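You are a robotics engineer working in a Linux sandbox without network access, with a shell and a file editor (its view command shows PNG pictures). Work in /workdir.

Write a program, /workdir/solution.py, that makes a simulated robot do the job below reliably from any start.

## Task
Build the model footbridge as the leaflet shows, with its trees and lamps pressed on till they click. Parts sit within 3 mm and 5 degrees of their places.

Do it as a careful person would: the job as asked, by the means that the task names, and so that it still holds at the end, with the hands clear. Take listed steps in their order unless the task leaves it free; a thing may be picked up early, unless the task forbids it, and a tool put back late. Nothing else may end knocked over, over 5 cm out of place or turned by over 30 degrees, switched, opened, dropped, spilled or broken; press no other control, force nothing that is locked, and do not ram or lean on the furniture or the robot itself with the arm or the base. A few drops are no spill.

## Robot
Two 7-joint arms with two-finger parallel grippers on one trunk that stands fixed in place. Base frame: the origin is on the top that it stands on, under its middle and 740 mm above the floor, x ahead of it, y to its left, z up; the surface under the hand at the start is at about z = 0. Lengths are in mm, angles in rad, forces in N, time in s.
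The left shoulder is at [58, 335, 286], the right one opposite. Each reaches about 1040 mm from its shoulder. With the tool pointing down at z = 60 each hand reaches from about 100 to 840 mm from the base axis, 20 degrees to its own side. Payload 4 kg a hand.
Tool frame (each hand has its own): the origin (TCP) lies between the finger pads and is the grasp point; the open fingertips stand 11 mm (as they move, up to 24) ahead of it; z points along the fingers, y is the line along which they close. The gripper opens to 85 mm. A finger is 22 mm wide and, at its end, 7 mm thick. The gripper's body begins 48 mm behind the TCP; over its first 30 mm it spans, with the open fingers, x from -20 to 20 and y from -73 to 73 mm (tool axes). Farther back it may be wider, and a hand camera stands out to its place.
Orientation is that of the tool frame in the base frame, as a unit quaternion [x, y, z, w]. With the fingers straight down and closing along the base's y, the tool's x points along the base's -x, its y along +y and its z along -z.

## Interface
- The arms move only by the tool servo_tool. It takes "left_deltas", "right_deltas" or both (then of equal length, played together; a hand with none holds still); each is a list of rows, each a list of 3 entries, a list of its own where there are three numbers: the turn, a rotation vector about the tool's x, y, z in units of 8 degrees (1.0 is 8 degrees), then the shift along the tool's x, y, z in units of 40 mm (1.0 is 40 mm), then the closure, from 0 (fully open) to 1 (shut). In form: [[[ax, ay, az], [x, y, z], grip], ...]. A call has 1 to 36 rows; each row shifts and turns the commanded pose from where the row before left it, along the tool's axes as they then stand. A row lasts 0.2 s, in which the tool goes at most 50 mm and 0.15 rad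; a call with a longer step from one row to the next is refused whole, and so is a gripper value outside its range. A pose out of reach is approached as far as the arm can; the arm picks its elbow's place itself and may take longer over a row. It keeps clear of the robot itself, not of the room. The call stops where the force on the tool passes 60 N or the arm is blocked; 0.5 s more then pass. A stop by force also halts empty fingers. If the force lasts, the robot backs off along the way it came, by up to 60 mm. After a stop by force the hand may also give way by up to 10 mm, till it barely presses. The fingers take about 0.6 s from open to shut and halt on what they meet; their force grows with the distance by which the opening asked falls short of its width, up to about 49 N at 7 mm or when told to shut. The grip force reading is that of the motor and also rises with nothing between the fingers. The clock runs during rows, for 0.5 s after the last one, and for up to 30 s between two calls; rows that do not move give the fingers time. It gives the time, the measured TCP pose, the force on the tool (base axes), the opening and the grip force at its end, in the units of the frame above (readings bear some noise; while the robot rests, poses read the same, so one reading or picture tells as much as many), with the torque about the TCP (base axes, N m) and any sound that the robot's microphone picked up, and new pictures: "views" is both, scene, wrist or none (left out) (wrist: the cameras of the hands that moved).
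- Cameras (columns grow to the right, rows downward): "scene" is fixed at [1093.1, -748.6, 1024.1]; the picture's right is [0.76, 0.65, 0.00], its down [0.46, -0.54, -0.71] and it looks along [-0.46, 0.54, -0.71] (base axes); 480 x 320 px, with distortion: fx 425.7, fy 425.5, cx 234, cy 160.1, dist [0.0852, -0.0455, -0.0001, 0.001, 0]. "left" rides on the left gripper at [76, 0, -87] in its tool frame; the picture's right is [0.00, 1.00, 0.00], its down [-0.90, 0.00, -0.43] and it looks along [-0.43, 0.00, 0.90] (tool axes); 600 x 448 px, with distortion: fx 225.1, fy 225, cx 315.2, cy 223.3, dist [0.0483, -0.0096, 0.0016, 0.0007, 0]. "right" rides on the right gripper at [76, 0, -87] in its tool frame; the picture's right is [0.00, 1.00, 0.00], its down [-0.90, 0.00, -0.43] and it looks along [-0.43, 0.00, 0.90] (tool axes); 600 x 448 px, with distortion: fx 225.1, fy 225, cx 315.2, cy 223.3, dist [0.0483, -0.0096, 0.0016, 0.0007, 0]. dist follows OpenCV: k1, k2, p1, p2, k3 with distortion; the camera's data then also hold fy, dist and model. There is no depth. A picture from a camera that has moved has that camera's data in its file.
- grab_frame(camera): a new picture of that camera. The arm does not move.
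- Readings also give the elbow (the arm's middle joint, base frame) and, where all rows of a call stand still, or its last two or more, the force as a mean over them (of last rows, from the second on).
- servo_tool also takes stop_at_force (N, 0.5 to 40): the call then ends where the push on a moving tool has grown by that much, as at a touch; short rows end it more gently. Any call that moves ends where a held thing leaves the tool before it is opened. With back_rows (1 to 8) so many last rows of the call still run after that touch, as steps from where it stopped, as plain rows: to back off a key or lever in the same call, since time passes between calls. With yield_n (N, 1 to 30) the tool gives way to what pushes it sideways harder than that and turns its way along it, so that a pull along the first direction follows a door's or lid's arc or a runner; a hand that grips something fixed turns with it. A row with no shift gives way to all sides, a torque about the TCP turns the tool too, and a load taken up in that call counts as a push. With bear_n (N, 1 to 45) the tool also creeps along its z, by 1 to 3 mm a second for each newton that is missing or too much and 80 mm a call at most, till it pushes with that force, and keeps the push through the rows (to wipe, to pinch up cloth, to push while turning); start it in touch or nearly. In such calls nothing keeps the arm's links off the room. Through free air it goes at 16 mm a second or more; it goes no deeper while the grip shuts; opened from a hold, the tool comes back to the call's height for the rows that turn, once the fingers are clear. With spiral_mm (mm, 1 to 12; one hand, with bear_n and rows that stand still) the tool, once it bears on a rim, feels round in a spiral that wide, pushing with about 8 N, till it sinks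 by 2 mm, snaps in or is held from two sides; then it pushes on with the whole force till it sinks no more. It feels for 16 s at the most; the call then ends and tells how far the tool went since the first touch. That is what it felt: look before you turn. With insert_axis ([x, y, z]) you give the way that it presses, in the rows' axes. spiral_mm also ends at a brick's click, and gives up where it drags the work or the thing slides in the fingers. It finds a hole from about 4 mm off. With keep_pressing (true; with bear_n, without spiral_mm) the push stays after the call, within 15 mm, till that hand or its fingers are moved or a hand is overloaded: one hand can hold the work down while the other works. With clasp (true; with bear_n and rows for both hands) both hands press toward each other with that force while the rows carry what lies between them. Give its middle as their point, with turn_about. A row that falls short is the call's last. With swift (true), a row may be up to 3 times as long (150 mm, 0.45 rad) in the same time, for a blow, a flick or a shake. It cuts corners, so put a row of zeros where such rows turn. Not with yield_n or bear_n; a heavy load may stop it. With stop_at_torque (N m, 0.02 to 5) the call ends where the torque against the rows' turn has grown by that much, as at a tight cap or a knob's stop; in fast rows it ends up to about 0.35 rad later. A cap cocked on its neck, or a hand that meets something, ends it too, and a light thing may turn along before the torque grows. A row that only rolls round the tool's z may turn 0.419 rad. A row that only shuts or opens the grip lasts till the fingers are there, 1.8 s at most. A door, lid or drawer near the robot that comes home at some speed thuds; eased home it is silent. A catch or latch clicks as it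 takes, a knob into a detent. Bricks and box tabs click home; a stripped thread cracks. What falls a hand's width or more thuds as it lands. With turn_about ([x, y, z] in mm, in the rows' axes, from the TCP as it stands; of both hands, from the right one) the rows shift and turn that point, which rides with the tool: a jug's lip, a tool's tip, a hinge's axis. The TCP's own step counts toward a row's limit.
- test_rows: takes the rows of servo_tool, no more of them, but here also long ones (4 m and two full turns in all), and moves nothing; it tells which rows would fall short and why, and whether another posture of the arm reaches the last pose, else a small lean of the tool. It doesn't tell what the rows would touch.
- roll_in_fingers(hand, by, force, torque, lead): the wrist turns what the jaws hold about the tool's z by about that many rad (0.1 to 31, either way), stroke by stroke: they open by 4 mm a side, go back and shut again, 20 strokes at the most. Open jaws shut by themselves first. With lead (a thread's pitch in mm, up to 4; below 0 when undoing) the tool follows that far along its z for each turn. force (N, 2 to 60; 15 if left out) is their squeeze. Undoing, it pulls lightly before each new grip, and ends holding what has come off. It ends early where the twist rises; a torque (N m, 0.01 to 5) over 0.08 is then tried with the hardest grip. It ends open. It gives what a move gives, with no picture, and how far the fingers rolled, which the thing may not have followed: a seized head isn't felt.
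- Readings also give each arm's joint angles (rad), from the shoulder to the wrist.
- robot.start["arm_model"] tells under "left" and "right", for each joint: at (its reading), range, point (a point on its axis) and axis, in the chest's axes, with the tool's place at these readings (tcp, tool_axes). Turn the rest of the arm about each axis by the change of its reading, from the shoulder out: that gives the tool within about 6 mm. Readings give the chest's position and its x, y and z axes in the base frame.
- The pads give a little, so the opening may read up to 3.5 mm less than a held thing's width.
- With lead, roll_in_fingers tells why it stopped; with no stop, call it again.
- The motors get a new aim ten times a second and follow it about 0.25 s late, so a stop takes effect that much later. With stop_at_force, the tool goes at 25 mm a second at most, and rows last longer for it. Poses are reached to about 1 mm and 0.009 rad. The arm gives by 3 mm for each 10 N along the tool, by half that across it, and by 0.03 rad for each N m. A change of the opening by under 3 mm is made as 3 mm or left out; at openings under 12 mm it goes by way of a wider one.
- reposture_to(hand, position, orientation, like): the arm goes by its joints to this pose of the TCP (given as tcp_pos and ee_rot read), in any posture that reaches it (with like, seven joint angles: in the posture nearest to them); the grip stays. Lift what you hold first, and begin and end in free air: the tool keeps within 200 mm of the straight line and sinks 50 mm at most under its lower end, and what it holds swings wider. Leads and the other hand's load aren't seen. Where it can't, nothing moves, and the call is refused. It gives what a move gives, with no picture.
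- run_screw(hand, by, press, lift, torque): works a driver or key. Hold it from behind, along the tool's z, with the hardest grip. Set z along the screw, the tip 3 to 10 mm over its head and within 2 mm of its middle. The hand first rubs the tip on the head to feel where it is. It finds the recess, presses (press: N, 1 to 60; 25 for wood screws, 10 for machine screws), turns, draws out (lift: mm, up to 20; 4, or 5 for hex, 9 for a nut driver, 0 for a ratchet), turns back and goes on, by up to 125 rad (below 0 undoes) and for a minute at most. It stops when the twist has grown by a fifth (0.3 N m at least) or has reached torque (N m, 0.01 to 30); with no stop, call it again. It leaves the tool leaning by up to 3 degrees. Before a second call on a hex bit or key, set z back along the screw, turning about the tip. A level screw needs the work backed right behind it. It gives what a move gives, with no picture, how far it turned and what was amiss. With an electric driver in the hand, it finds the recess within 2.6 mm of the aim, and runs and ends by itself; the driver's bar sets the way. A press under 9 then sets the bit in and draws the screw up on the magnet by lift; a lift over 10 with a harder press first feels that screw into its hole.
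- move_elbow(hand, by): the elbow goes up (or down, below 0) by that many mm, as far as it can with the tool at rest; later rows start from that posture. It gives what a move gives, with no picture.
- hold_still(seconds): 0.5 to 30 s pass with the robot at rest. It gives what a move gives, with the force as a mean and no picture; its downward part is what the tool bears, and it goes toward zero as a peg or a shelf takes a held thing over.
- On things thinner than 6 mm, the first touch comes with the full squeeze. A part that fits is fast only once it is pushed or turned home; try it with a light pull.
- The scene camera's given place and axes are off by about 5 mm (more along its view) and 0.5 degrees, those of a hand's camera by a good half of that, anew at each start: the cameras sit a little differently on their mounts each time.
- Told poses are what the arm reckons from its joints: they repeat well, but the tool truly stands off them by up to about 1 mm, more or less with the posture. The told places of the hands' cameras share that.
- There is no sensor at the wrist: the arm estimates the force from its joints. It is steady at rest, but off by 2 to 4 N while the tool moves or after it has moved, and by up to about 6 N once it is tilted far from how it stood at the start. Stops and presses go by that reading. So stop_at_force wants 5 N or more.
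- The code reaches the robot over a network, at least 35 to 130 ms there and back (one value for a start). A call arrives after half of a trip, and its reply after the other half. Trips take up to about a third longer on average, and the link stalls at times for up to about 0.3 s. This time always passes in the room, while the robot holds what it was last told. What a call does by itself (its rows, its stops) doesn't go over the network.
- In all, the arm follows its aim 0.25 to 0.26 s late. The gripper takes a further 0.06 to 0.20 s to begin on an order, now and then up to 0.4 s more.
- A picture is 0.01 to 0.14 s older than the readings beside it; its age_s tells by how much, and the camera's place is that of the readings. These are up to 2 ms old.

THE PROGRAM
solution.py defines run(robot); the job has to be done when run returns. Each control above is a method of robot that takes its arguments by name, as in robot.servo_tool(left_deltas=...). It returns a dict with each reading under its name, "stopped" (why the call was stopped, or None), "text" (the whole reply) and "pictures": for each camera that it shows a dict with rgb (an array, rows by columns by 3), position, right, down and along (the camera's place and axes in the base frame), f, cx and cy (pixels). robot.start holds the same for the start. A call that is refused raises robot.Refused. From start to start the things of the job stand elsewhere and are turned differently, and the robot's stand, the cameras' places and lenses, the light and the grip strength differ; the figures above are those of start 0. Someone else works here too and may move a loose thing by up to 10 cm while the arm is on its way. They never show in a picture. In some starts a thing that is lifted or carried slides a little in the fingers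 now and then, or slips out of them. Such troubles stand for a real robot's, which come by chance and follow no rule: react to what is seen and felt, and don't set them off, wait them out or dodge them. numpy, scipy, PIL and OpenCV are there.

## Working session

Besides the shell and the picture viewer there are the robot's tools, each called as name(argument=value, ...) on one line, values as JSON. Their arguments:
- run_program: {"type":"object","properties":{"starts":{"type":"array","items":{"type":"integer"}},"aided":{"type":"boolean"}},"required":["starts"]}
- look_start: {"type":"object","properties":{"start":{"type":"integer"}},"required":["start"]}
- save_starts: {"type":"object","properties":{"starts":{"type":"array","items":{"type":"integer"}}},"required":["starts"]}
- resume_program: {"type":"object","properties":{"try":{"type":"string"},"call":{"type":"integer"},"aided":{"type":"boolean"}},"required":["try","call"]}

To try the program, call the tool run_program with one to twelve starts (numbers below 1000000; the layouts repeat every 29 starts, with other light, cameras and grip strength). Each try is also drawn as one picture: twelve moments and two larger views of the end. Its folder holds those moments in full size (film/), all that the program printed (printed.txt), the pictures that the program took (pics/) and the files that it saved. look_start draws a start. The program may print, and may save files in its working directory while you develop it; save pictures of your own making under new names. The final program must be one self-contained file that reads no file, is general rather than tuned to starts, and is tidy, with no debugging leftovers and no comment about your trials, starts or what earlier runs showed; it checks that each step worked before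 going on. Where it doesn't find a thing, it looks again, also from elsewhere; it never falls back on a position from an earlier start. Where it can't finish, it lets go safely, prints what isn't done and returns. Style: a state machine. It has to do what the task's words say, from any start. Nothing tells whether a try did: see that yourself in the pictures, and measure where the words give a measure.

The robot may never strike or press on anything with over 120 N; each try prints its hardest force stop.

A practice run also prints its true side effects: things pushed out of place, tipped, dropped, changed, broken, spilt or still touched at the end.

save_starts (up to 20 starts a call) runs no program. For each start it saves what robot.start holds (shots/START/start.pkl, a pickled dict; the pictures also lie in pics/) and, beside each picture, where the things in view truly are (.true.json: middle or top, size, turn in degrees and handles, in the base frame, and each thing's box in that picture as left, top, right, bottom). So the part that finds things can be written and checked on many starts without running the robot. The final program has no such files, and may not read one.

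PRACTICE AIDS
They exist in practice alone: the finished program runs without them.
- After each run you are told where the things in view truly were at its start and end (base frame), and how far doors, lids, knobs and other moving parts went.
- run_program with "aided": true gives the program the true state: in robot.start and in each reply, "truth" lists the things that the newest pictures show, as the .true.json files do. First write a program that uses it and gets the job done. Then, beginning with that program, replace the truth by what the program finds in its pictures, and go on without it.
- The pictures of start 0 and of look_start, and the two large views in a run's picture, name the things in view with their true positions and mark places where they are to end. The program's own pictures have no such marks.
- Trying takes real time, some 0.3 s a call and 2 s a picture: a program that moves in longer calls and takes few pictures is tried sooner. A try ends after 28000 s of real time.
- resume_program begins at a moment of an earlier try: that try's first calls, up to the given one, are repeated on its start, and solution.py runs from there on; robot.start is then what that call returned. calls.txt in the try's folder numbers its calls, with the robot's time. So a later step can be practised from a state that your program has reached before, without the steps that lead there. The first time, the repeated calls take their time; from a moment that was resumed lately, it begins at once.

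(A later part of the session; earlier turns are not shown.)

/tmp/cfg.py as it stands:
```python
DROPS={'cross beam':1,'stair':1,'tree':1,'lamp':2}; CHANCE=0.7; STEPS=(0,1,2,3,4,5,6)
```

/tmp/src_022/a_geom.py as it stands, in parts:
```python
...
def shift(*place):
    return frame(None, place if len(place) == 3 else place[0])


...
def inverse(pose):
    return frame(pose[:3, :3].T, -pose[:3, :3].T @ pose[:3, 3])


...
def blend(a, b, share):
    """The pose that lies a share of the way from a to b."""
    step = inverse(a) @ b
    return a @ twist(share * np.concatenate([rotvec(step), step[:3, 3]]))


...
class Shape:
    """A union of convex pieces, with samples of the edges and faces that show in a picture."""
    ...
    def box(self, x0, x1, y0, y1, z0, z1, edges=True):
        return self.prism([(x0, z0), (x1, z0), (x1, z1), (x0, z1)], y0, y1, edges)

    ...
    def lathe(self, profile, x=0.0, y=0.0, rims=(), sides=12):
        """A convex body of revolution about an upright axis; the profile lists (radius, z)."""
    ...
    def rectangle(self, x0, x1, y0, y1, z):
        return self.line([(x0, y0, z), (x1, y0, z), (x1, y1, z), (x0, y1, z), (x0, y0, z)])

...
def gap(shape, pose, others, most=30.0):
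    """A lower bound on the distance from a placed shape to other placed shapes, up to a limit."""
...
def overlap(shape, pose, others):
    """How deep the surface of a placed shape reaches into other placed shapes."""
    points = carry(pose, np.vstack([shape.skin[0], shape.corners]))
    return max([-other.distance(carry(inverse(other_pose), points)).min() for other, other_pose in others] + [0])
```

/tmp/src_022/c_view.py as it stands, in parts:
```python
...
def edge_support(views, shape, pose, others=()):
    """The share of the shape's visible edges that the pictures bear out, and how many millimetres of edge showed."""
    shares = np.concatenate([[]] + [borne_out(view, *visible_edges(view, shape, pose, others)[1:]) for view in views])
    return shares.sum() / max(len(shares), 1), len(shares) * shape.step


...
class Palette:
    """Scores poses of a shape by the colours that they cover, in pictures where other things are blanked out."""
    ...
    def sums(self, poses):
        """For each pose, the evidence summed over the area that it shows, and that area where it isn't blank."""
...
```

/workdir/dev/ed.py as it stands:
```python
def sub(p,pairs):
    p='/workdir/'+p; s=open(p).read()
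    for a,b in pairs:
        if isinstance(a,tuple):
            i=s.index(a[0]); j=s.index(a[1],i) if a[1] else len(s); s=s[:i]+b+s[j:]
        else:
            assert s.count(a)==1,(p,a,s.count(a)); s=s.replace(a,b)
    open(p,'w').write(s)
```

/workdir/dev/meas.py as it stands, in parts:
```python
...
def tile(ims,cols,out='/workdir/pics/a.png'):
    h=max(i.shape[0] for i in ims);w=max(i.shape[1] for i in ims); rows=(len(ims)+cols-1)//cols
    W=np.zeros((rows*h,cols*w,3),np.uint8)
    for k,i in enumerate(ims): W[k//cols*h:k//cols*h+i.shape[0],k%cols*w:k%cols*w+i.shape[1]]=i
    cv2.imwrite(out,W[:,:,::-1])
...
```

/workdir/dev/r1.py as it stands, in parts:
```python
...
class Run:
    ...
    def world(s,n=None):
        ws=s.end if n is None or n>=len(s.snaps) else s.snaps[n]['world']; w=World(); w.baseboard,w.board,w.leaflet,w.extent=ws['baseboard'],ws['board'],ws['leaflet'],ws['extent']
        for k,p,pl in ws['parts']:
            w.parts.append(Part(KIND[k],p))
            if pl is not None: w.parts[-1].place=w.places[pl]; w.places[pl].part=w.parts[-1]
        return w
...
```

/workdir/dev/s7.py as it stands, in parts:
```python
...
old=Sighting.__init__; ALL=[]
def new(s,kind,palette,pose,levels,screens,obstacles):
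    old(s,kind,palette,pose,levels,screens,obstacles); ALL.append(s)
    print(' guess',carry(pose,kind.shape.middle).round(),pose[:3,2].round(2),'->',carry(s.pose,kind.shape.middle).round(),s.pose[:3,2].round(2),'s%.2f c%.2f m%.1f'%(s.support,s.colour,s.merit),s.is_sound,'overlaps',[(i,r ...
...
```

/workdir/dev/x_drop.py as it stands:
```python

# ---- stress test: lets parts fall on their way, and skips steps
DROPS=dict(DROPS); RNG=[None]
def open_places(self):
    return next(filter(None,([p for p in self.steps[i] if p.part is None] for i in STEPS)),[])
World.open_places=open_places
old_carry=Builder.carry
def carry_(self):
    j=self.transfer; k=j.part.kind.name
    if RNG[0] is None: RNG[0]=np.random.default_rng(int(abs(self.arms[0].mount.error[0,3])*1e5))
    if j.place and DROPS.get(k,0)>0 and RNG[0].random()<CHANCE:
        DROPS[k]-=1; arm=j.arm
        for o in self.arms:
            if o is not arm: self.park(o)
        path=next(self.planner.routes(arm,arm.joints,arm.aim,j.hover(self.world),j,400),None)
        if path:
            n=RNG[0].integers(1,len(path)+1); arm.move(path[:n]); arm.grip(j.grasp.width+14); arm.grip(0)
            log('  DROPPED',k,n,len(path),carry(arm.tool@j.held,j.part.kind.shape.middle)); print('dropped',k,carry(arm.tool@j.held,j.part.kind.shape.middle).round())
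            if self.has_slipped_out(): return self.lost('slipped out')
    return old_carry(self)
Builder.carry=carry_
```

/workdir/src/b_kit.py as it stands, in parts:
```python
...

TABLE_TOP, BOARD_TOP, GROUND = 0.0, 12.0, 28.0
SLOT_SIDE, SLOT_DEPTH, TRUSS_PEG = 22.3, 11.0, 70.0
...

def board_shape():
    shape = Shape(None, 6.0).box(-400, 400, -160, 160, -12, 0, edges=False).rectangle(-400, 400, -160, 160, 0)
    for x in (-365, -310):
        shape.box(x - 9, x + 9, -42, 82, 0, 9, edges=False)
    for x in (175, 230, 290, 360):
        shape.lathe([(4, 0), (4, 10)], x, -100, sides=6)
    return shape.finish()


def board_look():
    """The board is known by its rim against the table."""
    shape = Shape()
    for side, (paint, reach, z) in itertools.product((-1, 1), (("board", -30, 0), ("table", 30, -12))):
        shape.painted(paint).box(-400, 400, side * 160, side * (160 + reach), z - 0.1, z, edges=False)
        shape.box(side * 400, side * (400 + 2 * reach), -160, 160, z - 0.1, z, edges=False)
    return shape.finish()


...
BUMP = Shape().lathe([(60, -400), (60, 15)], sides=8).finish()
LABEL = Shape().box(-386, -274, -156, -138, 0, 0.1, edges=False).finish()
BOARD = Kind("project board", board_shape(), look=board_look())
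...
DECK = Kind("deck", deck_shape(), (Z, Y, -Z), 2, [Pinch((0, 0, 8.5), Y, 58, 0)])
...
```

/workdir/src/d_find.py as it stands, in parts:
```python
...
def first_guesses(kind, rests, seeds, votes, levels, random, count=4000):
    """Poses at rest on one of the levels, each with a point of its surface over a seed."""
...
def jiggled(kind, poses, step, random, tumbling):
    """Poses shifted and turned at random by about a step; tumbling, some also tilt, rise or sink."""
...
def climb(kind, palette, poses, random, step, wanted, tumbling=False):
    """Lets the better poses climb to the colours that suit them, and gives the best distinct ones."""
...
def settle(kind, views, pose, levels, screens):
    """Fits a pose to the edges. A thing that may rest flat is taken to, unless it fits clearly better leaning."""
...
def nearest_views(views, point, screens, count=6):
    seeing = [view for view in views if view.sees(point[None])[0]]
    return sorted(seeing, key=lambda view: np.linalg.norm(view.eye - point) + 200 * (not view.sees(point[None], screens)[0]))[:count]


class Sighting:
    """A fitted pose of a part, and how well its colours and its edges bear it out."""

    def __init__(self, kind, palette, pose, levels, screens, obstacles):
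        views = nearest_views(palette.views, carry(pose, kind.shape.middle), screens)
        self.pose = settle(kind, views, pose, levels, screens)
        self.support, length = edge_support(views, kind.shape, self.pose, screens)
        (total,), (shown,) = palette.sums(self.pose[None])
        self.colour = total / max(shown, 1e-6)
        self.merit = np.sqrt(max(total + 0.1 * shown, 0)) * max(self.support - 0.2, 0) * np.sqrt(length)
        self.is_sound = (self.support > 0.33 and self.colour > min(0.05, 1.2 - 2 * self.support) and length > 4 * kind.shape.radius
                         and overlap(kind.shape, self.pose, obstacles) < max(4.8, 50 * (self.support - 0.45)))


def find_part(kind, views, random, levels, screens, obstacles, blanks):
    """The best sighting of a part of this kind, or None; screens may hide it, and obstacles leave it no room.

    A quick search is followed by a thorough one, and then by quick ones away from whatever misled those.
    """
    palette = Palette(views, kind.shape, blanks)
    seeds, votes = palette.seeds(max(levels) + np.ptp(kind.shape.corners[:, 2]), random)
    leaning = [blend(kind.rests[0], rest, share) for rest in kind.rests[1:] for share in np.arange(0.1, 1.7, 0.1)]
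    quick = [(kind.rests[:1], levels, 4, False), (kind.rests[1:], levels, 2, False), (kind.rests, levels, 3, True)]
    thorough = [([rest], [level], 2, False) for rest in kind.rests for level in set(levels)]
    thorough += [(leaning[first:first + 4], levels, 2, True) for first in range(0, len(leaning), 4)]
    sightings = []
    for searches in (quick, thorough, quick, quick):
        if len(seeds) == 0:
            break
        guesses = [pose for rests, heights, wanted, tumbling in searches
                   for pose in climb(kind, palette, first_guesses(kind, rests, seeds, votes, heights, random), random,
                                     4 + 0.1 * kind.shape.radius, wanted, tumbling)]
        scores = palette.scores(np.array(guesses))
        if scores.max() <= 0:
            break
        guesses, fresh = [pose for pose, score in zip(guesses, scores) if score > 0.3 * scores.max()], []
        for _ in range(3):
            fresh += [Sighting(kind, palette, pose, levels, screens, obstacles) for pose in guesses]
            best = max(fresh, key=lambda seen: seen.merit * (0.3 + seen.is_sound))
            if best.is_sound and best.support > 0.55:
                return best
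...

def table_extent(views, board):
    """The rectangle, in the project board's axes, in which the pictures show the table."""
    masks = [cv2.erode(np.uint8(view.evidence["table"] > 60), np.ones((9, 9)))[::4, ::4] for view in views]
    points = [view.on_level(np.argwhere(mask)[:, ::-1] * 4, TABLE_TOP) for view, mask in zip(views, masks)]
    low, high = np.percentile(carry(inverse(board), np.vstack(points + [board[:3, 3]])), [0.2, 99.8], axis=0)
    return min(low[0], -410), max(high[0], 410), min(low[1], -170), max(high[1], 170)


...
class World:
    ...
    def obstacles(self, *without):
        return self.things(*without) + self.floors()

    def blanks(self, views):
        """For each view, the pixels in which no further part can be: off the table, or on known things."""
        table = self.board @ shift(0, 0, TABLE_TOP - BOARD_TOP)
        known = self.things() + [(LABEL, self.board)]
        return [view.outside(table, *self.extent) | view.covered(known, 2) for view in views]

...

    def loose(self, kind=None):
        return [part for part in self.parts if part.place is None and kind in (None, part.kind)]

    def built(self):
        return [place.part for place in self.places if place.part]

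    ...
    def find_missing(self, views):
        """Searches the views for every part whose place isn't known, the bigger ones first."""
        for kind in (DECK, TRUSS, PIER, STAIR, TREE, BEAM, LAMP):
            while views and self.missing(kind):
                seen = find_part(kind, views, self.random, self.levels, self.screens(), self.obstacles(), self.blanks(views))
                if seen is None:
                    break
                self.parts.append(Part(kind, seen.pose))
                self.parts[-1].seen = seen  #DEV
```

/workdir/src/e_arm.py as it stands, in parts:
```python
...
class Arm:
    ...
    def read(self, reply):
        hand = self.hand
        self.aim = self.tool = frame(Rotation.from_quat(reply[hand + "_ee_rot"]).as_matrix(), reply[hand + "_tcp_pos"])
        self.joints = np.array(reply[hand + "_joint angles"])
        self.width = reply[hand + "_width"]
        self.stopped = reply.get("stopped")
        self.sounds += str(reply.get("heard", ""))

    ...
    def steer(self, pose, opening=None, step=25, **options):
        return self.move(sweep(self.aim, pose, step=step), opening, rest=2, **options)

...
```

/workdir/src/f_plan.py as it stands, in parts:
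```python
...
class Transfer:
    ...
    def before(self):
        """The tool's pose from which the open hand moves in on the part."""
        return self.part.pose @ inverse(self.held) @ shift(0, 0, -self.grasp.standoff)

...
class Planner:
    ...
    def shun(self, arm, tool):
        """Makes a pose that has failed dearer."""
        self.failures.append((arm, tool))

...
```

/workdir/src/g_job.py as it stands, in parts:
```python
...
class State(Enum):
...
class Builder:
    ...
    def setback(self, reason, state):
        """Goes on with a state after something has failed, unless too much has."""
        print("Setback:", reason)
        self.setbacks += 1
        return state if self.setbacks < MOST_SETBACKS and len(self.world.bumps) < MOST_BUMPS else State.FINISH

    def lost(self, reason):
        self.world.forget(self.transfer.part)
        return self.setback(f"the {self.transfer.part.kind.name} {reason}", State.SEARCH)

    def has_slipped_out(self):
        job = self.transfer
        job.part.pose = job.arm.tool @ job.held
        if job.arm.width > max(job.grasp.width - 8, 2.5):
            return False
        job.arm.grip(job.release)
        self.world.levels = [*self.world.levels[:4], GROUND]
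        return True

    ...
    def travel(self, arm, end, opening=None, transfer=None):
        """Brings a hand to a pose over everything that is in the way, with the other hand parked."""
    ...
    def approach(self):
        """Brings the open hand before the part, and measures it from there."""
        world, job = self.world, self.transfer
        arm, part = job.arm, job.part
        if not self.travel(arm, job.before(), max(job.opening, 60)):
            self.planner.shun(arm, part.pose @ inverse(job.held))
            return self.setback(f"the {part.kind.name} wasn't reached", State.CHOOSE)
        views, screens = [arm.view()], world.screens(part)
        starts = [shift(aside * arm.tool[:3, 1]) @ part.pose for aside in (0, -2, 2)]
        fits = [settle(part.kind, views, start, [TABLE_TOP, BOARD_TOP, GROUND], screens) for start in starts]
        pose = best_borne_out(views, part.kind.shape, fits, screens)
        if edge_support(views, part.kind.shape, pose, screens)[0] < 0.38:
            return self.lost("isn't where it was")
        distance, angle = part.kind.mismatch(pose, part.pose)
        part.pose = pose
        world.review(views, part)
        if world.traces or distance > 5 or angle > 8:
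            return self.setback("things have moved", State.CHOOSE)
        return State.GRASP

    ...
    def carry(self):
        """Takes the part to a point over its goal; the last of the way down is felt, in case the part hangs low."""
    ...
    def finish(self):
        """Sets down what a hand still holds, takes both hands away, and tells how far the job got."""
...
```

```bash
cd /workdir && grep -n "find_part\|Sighting(\|levels" dev/*.py | cut -c1-160 | head -20; python - <<'E'
exec(open('/workdir/dev/ed.py').read())
sub('src/d_find.py',[(('class Sighting:','def table_extent'),'''class Sighting:
    """A fitted pose of a part, and how well its colours and its edges bear it out.

    Far from the project board, where other things stand, its edges have to fit better.
    """

    def __init__(self, kind, palette, pose, world):
        shape, screens = kind.shape, world.screens()
        views = nearest_views(palette.views, carry(pose, shape.middle), screens)
        self.pose = settle(kind, views, pose, world.levels, screens)
        self.support, length = edge_support(views, shape, self.pose, screens)
        (total,), (shown,) = palette.sums(self.pose[None])
        self.colour = total / max(shown, 1e-6)
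        self.merit = np.sqrt(max(total + 0.1 * shown, 0)) * max(self.support - 0.2, 0) * np.sqrt(length)
        self.is_sound = (self.support > (0.33 if world.is_near_board(carry(self.pose, shape.middle)) else 0.52)
                         and self.colour > min(0.05, 1.2 - 2 * self.support) and length > 4 * shape.radius
                         and overlap(shape, self.pose, world.obstacles()) < max(4.8, 50 * (self.support - 0.45)))


def find_part(kind, views, world):
    """The best sighting of a part of this kind that the world doesn't hold yet, or None.

    A quick search is followed by a thorough one, and then by quick ones away from whatever misled those.
    """
    palette, levels, random = Palette(views, kind.shape, world.blanks(views)), world.levels, world.random
    seeds, votes = palette.seeds(max(levels) + np.ptp(kind.shape.corners[:, 2]), random)
    leaning = [blend(kind.rests[0], rest, share) for rest in kind.rests[1:] for share in np.arange(0.1, 1.7, 0.1)]
    quick = [(kind.rests[:1], levels, 4, False), (kind.rests[1:], levels, 2, False), (kind.rests, levels, 3, True)]
    thorough = [([rest], [level], 2, False) for rest in kind.rests for level in set(levels)]
    thorough += [(leaning[first:first + 4], levels, 2, True) for first in range(0, len(leaning), 4)]
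    sightings = []
    for searches in (quick, thorough, quick, quick):
        if len(seeds) == 0:
            break
        guesses = [pose for rests, heights, wanted, tumbling in searches
                   for pose in climb(kind, palette, first_guesses(kind, rests, seeds, votes, heights, random), random,
                                     4 + 0.1 * kind.shape.radius, wanted, tumbling)]
        scores = palette.scores(np.array(guesses))
        if scores.max() <= 0:
            break
        guesses, fresh = [pose for pose, score in zip(guesses, scores) if score > 0.3 * scores.max()], []
        for _ in range(3):
            fresh += [Sighting(kind, palette, pose, world) for pose in guesses]
            best = max(fresh, key=lambda seen: seen.merit * (0.3 + seen.is_sound))
            if best.is_sound and best.support > 0.55:
                return best
            guesses = jiggled(kind, np.tile(best.pose, (4, 1, 1)), 3, random, True)
        if sightings:
            tried = cKDTree([carry(seen.pose, kind.shape.middle)[:2] for seen in fresh])
            untried = tried.query(seeds[:, :2])[0] > kind.shape.radius
            seeds, votes = seeds[untried], votes[untried]
        sightings += fresh
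    return max((seen for seen in sightings if seen.is_sound), key=lambda seen: seen.merit, default=None)


'''),
('''find_part(kind, views, self.random, self.levels, self.screens(), self.obstacles(), self.blanks(views))''','''find_part(kind, views, self)'''),
('''    def loose(self, kind=None):''','''    def is_near_board(self, point):
        x, y, _ = carry(inverse(self.board), point)
        return abs(x) < 480 and abs(y) < 240

    def note_fall(self, point):
        """A part that has fallen from a point may lie on the baseboard, or on the deck."""
        deck = [(part.kind.shape, part.pose) for part in self.built() if part.kind is DECK]
        is_over_deck = gap(BUMP, shift(point), deck, 1) < 1
        self.levels = [*self.levels[:4], GROUND, *[DECK_TOP] * is_over_deck]

    def loose(self, kind=None):'''),
('(LABEL, self.board)','(FITTINGS, self.board)')])
sub('src/b_kit.py',[('TABLE_TOP, BOARD_TOP, GROUND = 0.0, 12.0, 28.0','TABLE_TOP, BOARD_TOP, GROUND, DECK_TOP = 0.0, 12.0, 28.0, 79.0'),
(('def board_shape','def board_look'),'''def with_racks(shape):
    """Adds the two racks of the project board, in which the trusses stand."""
    for x in (-365, -310):
        shape.box(x - 9, x + 9, -42, 82, 0, 9, edges=False)
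    return shape


def board_shape():
    shape = Shape(None, 6.0).box(-400, 400, -160, 160, -12, 0, edges=False).rectangle(-400, 400, -160, 160, 0)
    for x in (175, 230, 290, 360):
        shape.lathe([(4, 0), (4, 10)], x, -100, sides=6)
    return with_racks(shape).finish()


'''),
('LABEL = Shape().box(-386, -274, -156, -138, 0, 0.1, edges=False).finish()','FITTINGS = with_racks(Shape().box(-386, -274, -156, -138, 0, 0.1, edges=False)).finish()')])
sub('src/g_job.py',[('''        self.world.levels = [*self.world.levels[:4], GROUND]
''','''        self.world.note_fall(job.part.middle)
'''),
('[TABLE_TOP, BOARD_TOP, GROUND], screens)','[TABLE_TOP, BOARD_TOP, GROUND, DECK_TOP], screens)'),
('''        if not self.travel(arm, job.before(), max(job.opening, 60)):
            self.planner.shun(arm, part.pose @ inverse(job.held))
            return self.setback(f"the {part.kind.name} wasn't reached", State.CHOOSE)
''','''        over = shift(0, 0, 30) @ job.before()
        if not self.travel(arm, over, max(job.opening, 60)):
            self.planner.shun(arm, part.pose @ inverse(job.held))
            return self.setback(f"the {part.kind.name} wasn't reached", State.CHOOSE)
        if not arm.steer(job.before(), step=5, stop_at_force=9):
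            arm.steer(over)
            self.planner.shun(arm, part.pose @ inverse(job.held))
            return self.lost("has something in its way")
''')])
E
sed -n '/^def gap/,/^def overlap/p' src/a_geom.py; cat dev/s7.py
```

```text
dev/hooks.py:44:wrap(globals(),'settle',lambda r,kind,views,pose,levels,screens,*a,**k: CUR[0]=='approach' and log('  settle: change %.1f %.1f'%kind.mismatch(r,
dev/s1.py:33:            R=find_part(k,vs,rng,[0,12,12,12],known,blanks)
dev/s7.py:6:    a,b=map(int,ARGS[2].split('-')); M=r.mounts(r.end); vs=[r.view(n,M) for n in range(a,b+1)]; w=r.world(b); w.levels=w.levels+[GROUND]
dev/s7.py:10:def new(s,kind,palette,pose,levels,screens,obstacles):
dev/s7.py:11:    old(s,kind,palette,pose,levels,screens,obstacles); ALL.append(s)
dev/s7.py:15:    seen=find_part(kind,vs,w.random,w.levels,w.screens(),w.obstacles(),w.blanks(vs)); print('found',seen and eshow(seen.pose))
def gap(shape, pose, others, most=30.0):
    """A lower bound on the distance from a placed shape to other placed shapes, up to a limit."""
    middle, back = carry(pose, shape.middle), inverse(pose)
    for other, other_pose in others:
        if np.linalg.norm(carry(other_pose, other.middle) - middle) < shape.radius + other.radius + most:
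            between = back @ other_pose
            parted = shape.parted_from(other, between)
            if parted.min() < most:
                most = min(most, np.maximum(parted, other.parted_from(shape, inverse(between)).T).min())
    return most


def overlap(shape, pose, others):
# s7.py run kind [views a-b]: lists the sightings of a kind
import sys; ARGS=sys.argv[1:]; sys.argv=sys.argv[:1]
exec(open('/workdir/dev/s6.py').read())
r=Run(ARGS[0]); kind=[k for n,k in KIND.items() if ARGS[1] in n][0]
if len(ARGS)>2:
    a,b=map(int,ARGS[2].split('-')); M=r.mounts(r.end); vs=[r.view(n,M) for n in range(a,b+1)]; w=r.world(b); w.levels=w.levels+[GROUND]
else:
    w,vs=first_survey(r); w=r.world(20); w.parts=[p for p in w.parts if p.kind is not kind]
old=Sighting.__init__; ALL=[]
def new(s,kind,palette,pose,levels,screens,obstacles):
    old(s,kind,palette,pose,levels,screens,obstacles); ALL.append(s)
    print(' guess',carry(pose,kind.shape.middle).round(),pose[:3,2].round(2),'->',carry(s.pose,kind.shape.middle).round(),s.pose[:3,2].round(2),'s%.2f c%.2f m%.1f'%(s.support,s.colour,s.merit),s.is_sound,'overlaps',[(i,round(o,1)) for i,ob in enumerate(obstacles) for o in [overlap(kind.shape,s.pose,[ob])] if o>1],len(obstacles))
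Sighting.__init__=new
for i in range(w.missing(kind)):
    seen=find_part(kind,vs,w.random,w.levels,w.screens(),w.obstacles(),w.blanks(vs)); print('found',seen and eshow(seen.pose))
    if seen: w.parts.append(Part(kind,seen.pose))
best=sorted(ALL,key=lambda s:-s.merit)[0]
near=nearest_views(vs,carry(best.pose,kind.shape.middle),w.screens())
ims=[]
for v in near[:4]:
    c=v.project(carry(best.pose,kind.shape.middle)[None])[0][0]
    ims.append(overlay(v,[(kind.shape,best.pose),(LEAFLET.shape,w.leaflet),(BOARD.shape,w.board)],420,box=(*c,60+kind.shape.radius/2)))
tile(ims,4)
```

```bash
cd /workdir && python - <<'E'
exec(open('/workdir/dev/ed.py').read())
sub('dev/s7.py',[("def new(s,kind,palette,pose,levels,screens,obstacles):\n    old(s,kind,palette,pose,levels,screens,obstacles); ALL.append(s)","def new(s,kind,palette,pose,world):\n    old(s,kind,palette,pose,world); ALL.append(s); obstacles=world.obstacles()"),
("find_part(kind,vs,w.random,w.levels,w.screens(),w.obstacles(),w.blanks(vs))","find_part(kind,vs,w)"),("w.levels=w.levels+[GROUND]","w.note_fall(np.array(eval(ARGS[3]) if len(ARGS)>3 else [0,0,0.])); print(w.levels)")])
E
sed -n 241,266p runs/024_start100/log.txt | grep view | tr '\n' ' '; sed -n 600,685p runs/024_start100/log.txt | grep view | tr '\n' ' '
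```

```text
  view 40 right   view 41 right   view 42 right   view 43 right   view 138 right   view 139 right   view 140 right   view 141 right   view 142 right   view 143 right   view 144 right   view 145 right   view 146 right   view 147 right   view 148 right   view 149 right   view 150 right   view 151 left   view 152 left   view 153 left   view 154 left   view 155 left   view 156 left   view 157 left   view 158 left   view 159 left 
```

```bash
cd /workdir && python dev/s7.py 024_start100 stair 40-43 "[440,-78,138.]" | cut -c1-150 | tail -14;  python dev/s7.py 024_start100 stair 142-159 "[440,-78,138.]" | cut -c1-150 | tail -12
```

```text
Traceback (most recent call last):
  File "/workdir/dev/s7.py", line 6, in <module>
    a,b=map(int,ARGS[2].split('-')); M=r.mounts(r.end); vs=[r.view(n,M) for n in range(a,b+1)]; w=r.world(b); w.note_fall(np.array(eval(ARGS[3]) if len(ARGS)>3 else [0,0,0.])); print(w.levels)
                                                                                                              ~~~~~~~~~~~^^^^^^^^^^^^^^^^^^^^^^^^^^^^^^^^^^^^^^^^^^^^^^^^^^^^^^
  File "/workdir/src/d_find.py", line 302, in note_fall
    self.levels = [*self.levels[:4], GROUND, *[DECK_TOP] * is_over_deck]
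                                              ~~~~~~~~~~~^~~~~~~~~~~~~~
TypeError: can't multiply sequence by non-int of type 'numpy.bool'
Traceback (most recent call last):
  File "/workdir/dev/s7.py", line 6, in <module>
    a,b=map(int,ARGS[2].split('-')); M=r.mounts(r.end); vs=[r.view(n,M) for n in range(a,b+1)]; w=r.world(b); w.note_fall(np.array(eval(ARGS[3]) if len(ARGS)>3 else [0,0,0.])); print(w.levels)
                                                                                                              ~~~~~~~~~~~^^^^^^^^^^^^^^^^^^^^^^^^^^^^^^^^^^^^^^^^^^^^^^^^^^^^^^
  File "/workdir/src/d_find.py", line 302, in note_fall
    self.levels = [*self.levels[:4], GROUND, *[DECK_TOP] * is_over_deck]
                                              ~~~~~~~~~~~^~~~~~~~~~~~~~
TypeError: can't multiply sequence by non-int of type 'numpy.bool'
```

```bash
cd /workdir && python - <<'E'
exec(open('/workdir/dev/ed.py').read())
sub('src/d_find.py',[('''        is_over_deck = gap(BUMP, shift(point), deck, 1) < 1
        self.levels = [*self.levels[:4], GROUND, *[DECK_TOP] * is_over_deck]
''','''        self.levels = self.levels[:4] + ([GROUND, DECK_TOP] if gap(COLUMN, shift(point), deck, 1) < 1 else [GROUND])
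''')])
sub('src/b_kit.py',[('BUMP = ','COLUMN = ')]); sub('src/f_plan.py',[('(BUMP, ','(COLUMN, ')])
E
python dev/s7.py 024_start100 stair 142-159 "[440,-78,138.]" | cut -c1-150 | tail -12; python dev/s7.py 024_start100 stair 40-43 "[440,-78,138.]" | cut -c1-150 | tail -14
```

```text
 guess [ 240. -445.   61.] [ 0.63  0.76 -0.19] -> [ 241. -445.   58.] [ 0.63  0.73 -0.25] s0.39 c0.47 m2.4 False overlaps [] 18
 guess [ 230. -454.   43.] [-0.6   0.58 -0.56] -> [ 230. -453.   43.] [-0.63  0.6  -0.48] s0.37 c0.46 m2.1 False overlaps [] 18
 guess [ 168. -488.   31.] [ 0.15 -0.11  0.98] -> [ 168. -488.   31.] [ 0.19 -0.11  0.98] s0.12 c0.57 m0.0 False overlaps [] 18
 guess [ 249. -439.   59.] [ 0.72  0.66 -0.21] -> [ 247. -442.   58.] [ 0.64  0.73 -0.26] s0.35 c0.33 m1.7 False overlaps [] 18
 guess [ 238. -442.   55.] [ 0.57  0.74 -0.37] -> [ 238. -443.   56.] [ 0.55  0.76 -0.34] s0.21 c0.29 m0.1 False overlaps [] 18
 guess [ 242. -446.   58.] [ 0.62  0.75 -0.25] -> [ 243. -444.   59.] [ 0.64  0.72 -0.26] s0.40 c0.44 m2.4 False overlaps [] 18
 guess [ 240. -444.   57.] [ 0.63  0.7  -0.33] -> [ 241. -445.   58.] [ 0.62  0.71 -0.32] s0.27 c0.45 m0.8 False overlaps [] 18
 guess [ 245. -445.   59.] [ 0.65  0.72 -0.26] -> [ 246. -443.   61.] [ 0.64  0.72 -0.26] s0.38 c0.42 m2.2 False overlaps [] 18
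 guess [ 243. -445.   60.] [ 0.67  0.72 -0.2 ] -> [ 243. -444.   59.] [ 0.64  0.73 -0.26] s0.40 c0.44 m2.4 False overlaps [] 18
 guess [ 241. -444.   63.] [ 0.66  0.61 -0.43] -> [ 242. -442.   66.] [ 0.64  0.65 -0.41] s0.28 c0.39 m0.8 False overlaps [] 18
 guess [ 243. -444.   59.] [ 0.6   0.75 -0.27] -> [ 245. -444.   60.] [ 0.64  0.73 -0.26] s0.40 c0.44 m2.4 False overlaps [] 18
found None
[0.0, 12.0, 12.0, 12.0, 28.0, 79.0]
 guess [443. -75. 104.] [0. 0. 1.] -> [444. -74. 104.] [-0.  0.  1.] s0.55 c0.88 m7.5 True overlaps [(0, np.float64(1.1))] 18
 guess [432. -78. 104.] [0. 0. 1.] -> [432. -78. 104.] [0. 0. 1.] s0.15 c0.49 m0.0 False overlaps [(0, np.float64(1.1))] 18
 guess [436. -64. 104.] [0. 0. 1.] -> [437. -65. 105.] [ 0. -0.  1.] s0.13 c0.55 m0.0 False overlaps [(0, np.float64(1.0))] 18
 guess [439. -78. 104.] [0. 0. 1.] -> [439. -78. 105.] [-0.  0.  1.] s0.18 c0.58 m0.0 False overlaps [(0, np.float64(1.0))] 18
 guess [430. -70. 109.] [-0.31 -0.95  0.  ] -> [431. -70. 109.] [-0.32 -0.95  0.  ] s0.15 c0.56 m0.0 False overlaps [(0, np.float64(1.1))] 18
 guess [433. -71. 109.] [-0.63  0.78  0.  ] -> [434. -71. 109.] [-0.65  0.76 -0.  ] s0.13 c0.56 m0.0 False overlaps [(0, np.float64(1.1))] 18
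 guess [426. -70. 105.] [-0.87  0.2  -0.46] -> [426. -69. 105.] [-0.87  0.22 -0.44] s0.23 c0.76 m0.9 False overlaps [(0, np.float64(4.5))] 18
 guess [425. -72.  99.] [-0.78 -0.14 -0.61] -> [424. -73.  99.] [-0.78 -0.16 -0.61] s0.17 c0.83 m0.0 False overlaps [(0, np.float64(6.7))] 18
 guess [422. -65. 110.] [-0.75  0.35 -0.56] -> [423. -66. 111.] [-0.75  0.34 -0.57] s0.18 c0.73 m0.0 False overlaps [(0, np.float64(3.4))] 18
found [444.48 -74.09  78.99] e[  0.     0.   166.51]
```

```bash
cd /workdir && python - <<'E'
exec(open('/workdir/dev/ed.py').read())
sub('src/d_find.py',[('''            untried = tried.query(seeds[:, :2])[0] > kind.shape.radius
''','''            untried = (tried.query(seeds[:, :2])[0] > kind.shape.radius) & world.is_near_board(seeds)
'''),
('''    def is_near_board(self, point):
        x, y, _ = carry(inverse(self.board), point)
        return abs(x) < 480 and abs(y) < 240
''','''    def is_near_board(self, points):
        return np.all(np.abs(carry(inverse(self.board), points)[..., :2]) < (480, 240), -1)
'''),
('then by quick ones away from whatever misled those.','then by quick ones round the project board, away from\n    whatever misled those.')])
sub('dev/x_drop.py',[("n=RNG[0].integers(1,len(path)+1);","n=min(RNG[0].integers(3,9),len(path)) if globals().get('EARLY') else RNG[0].integers(1,len(path)+1);"),("if j.place and DROPS","if (j.place or globals().get('EARLY')) and DROPS")])
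E
python dev/s7.py 024_start100 stair 142-159 "[440,-78,138.]" | cut -c1-150 | tail -2
echo "DROPS={'pier':1,'deck':1,'truss':1,'cross beam':1,'stair':1,'tree':1,'lamp':1}; CHANCE=0.6; EARLY=1; STEPS=(0,1,2,3,4,5,6)" >/tmp/cfg.py; dev/build.sh dev/hooks.py /tmp/cfg.py dev/x_drop.py
```

```text
 guess [433. -72. 104.] [ 0.07 -0.04  1.  ] -> [433. -72. 104.] [0. 0. 1.] s0.12 c0.39 m0.0 False overlaps [] 18
found None
2460 solution.py
```

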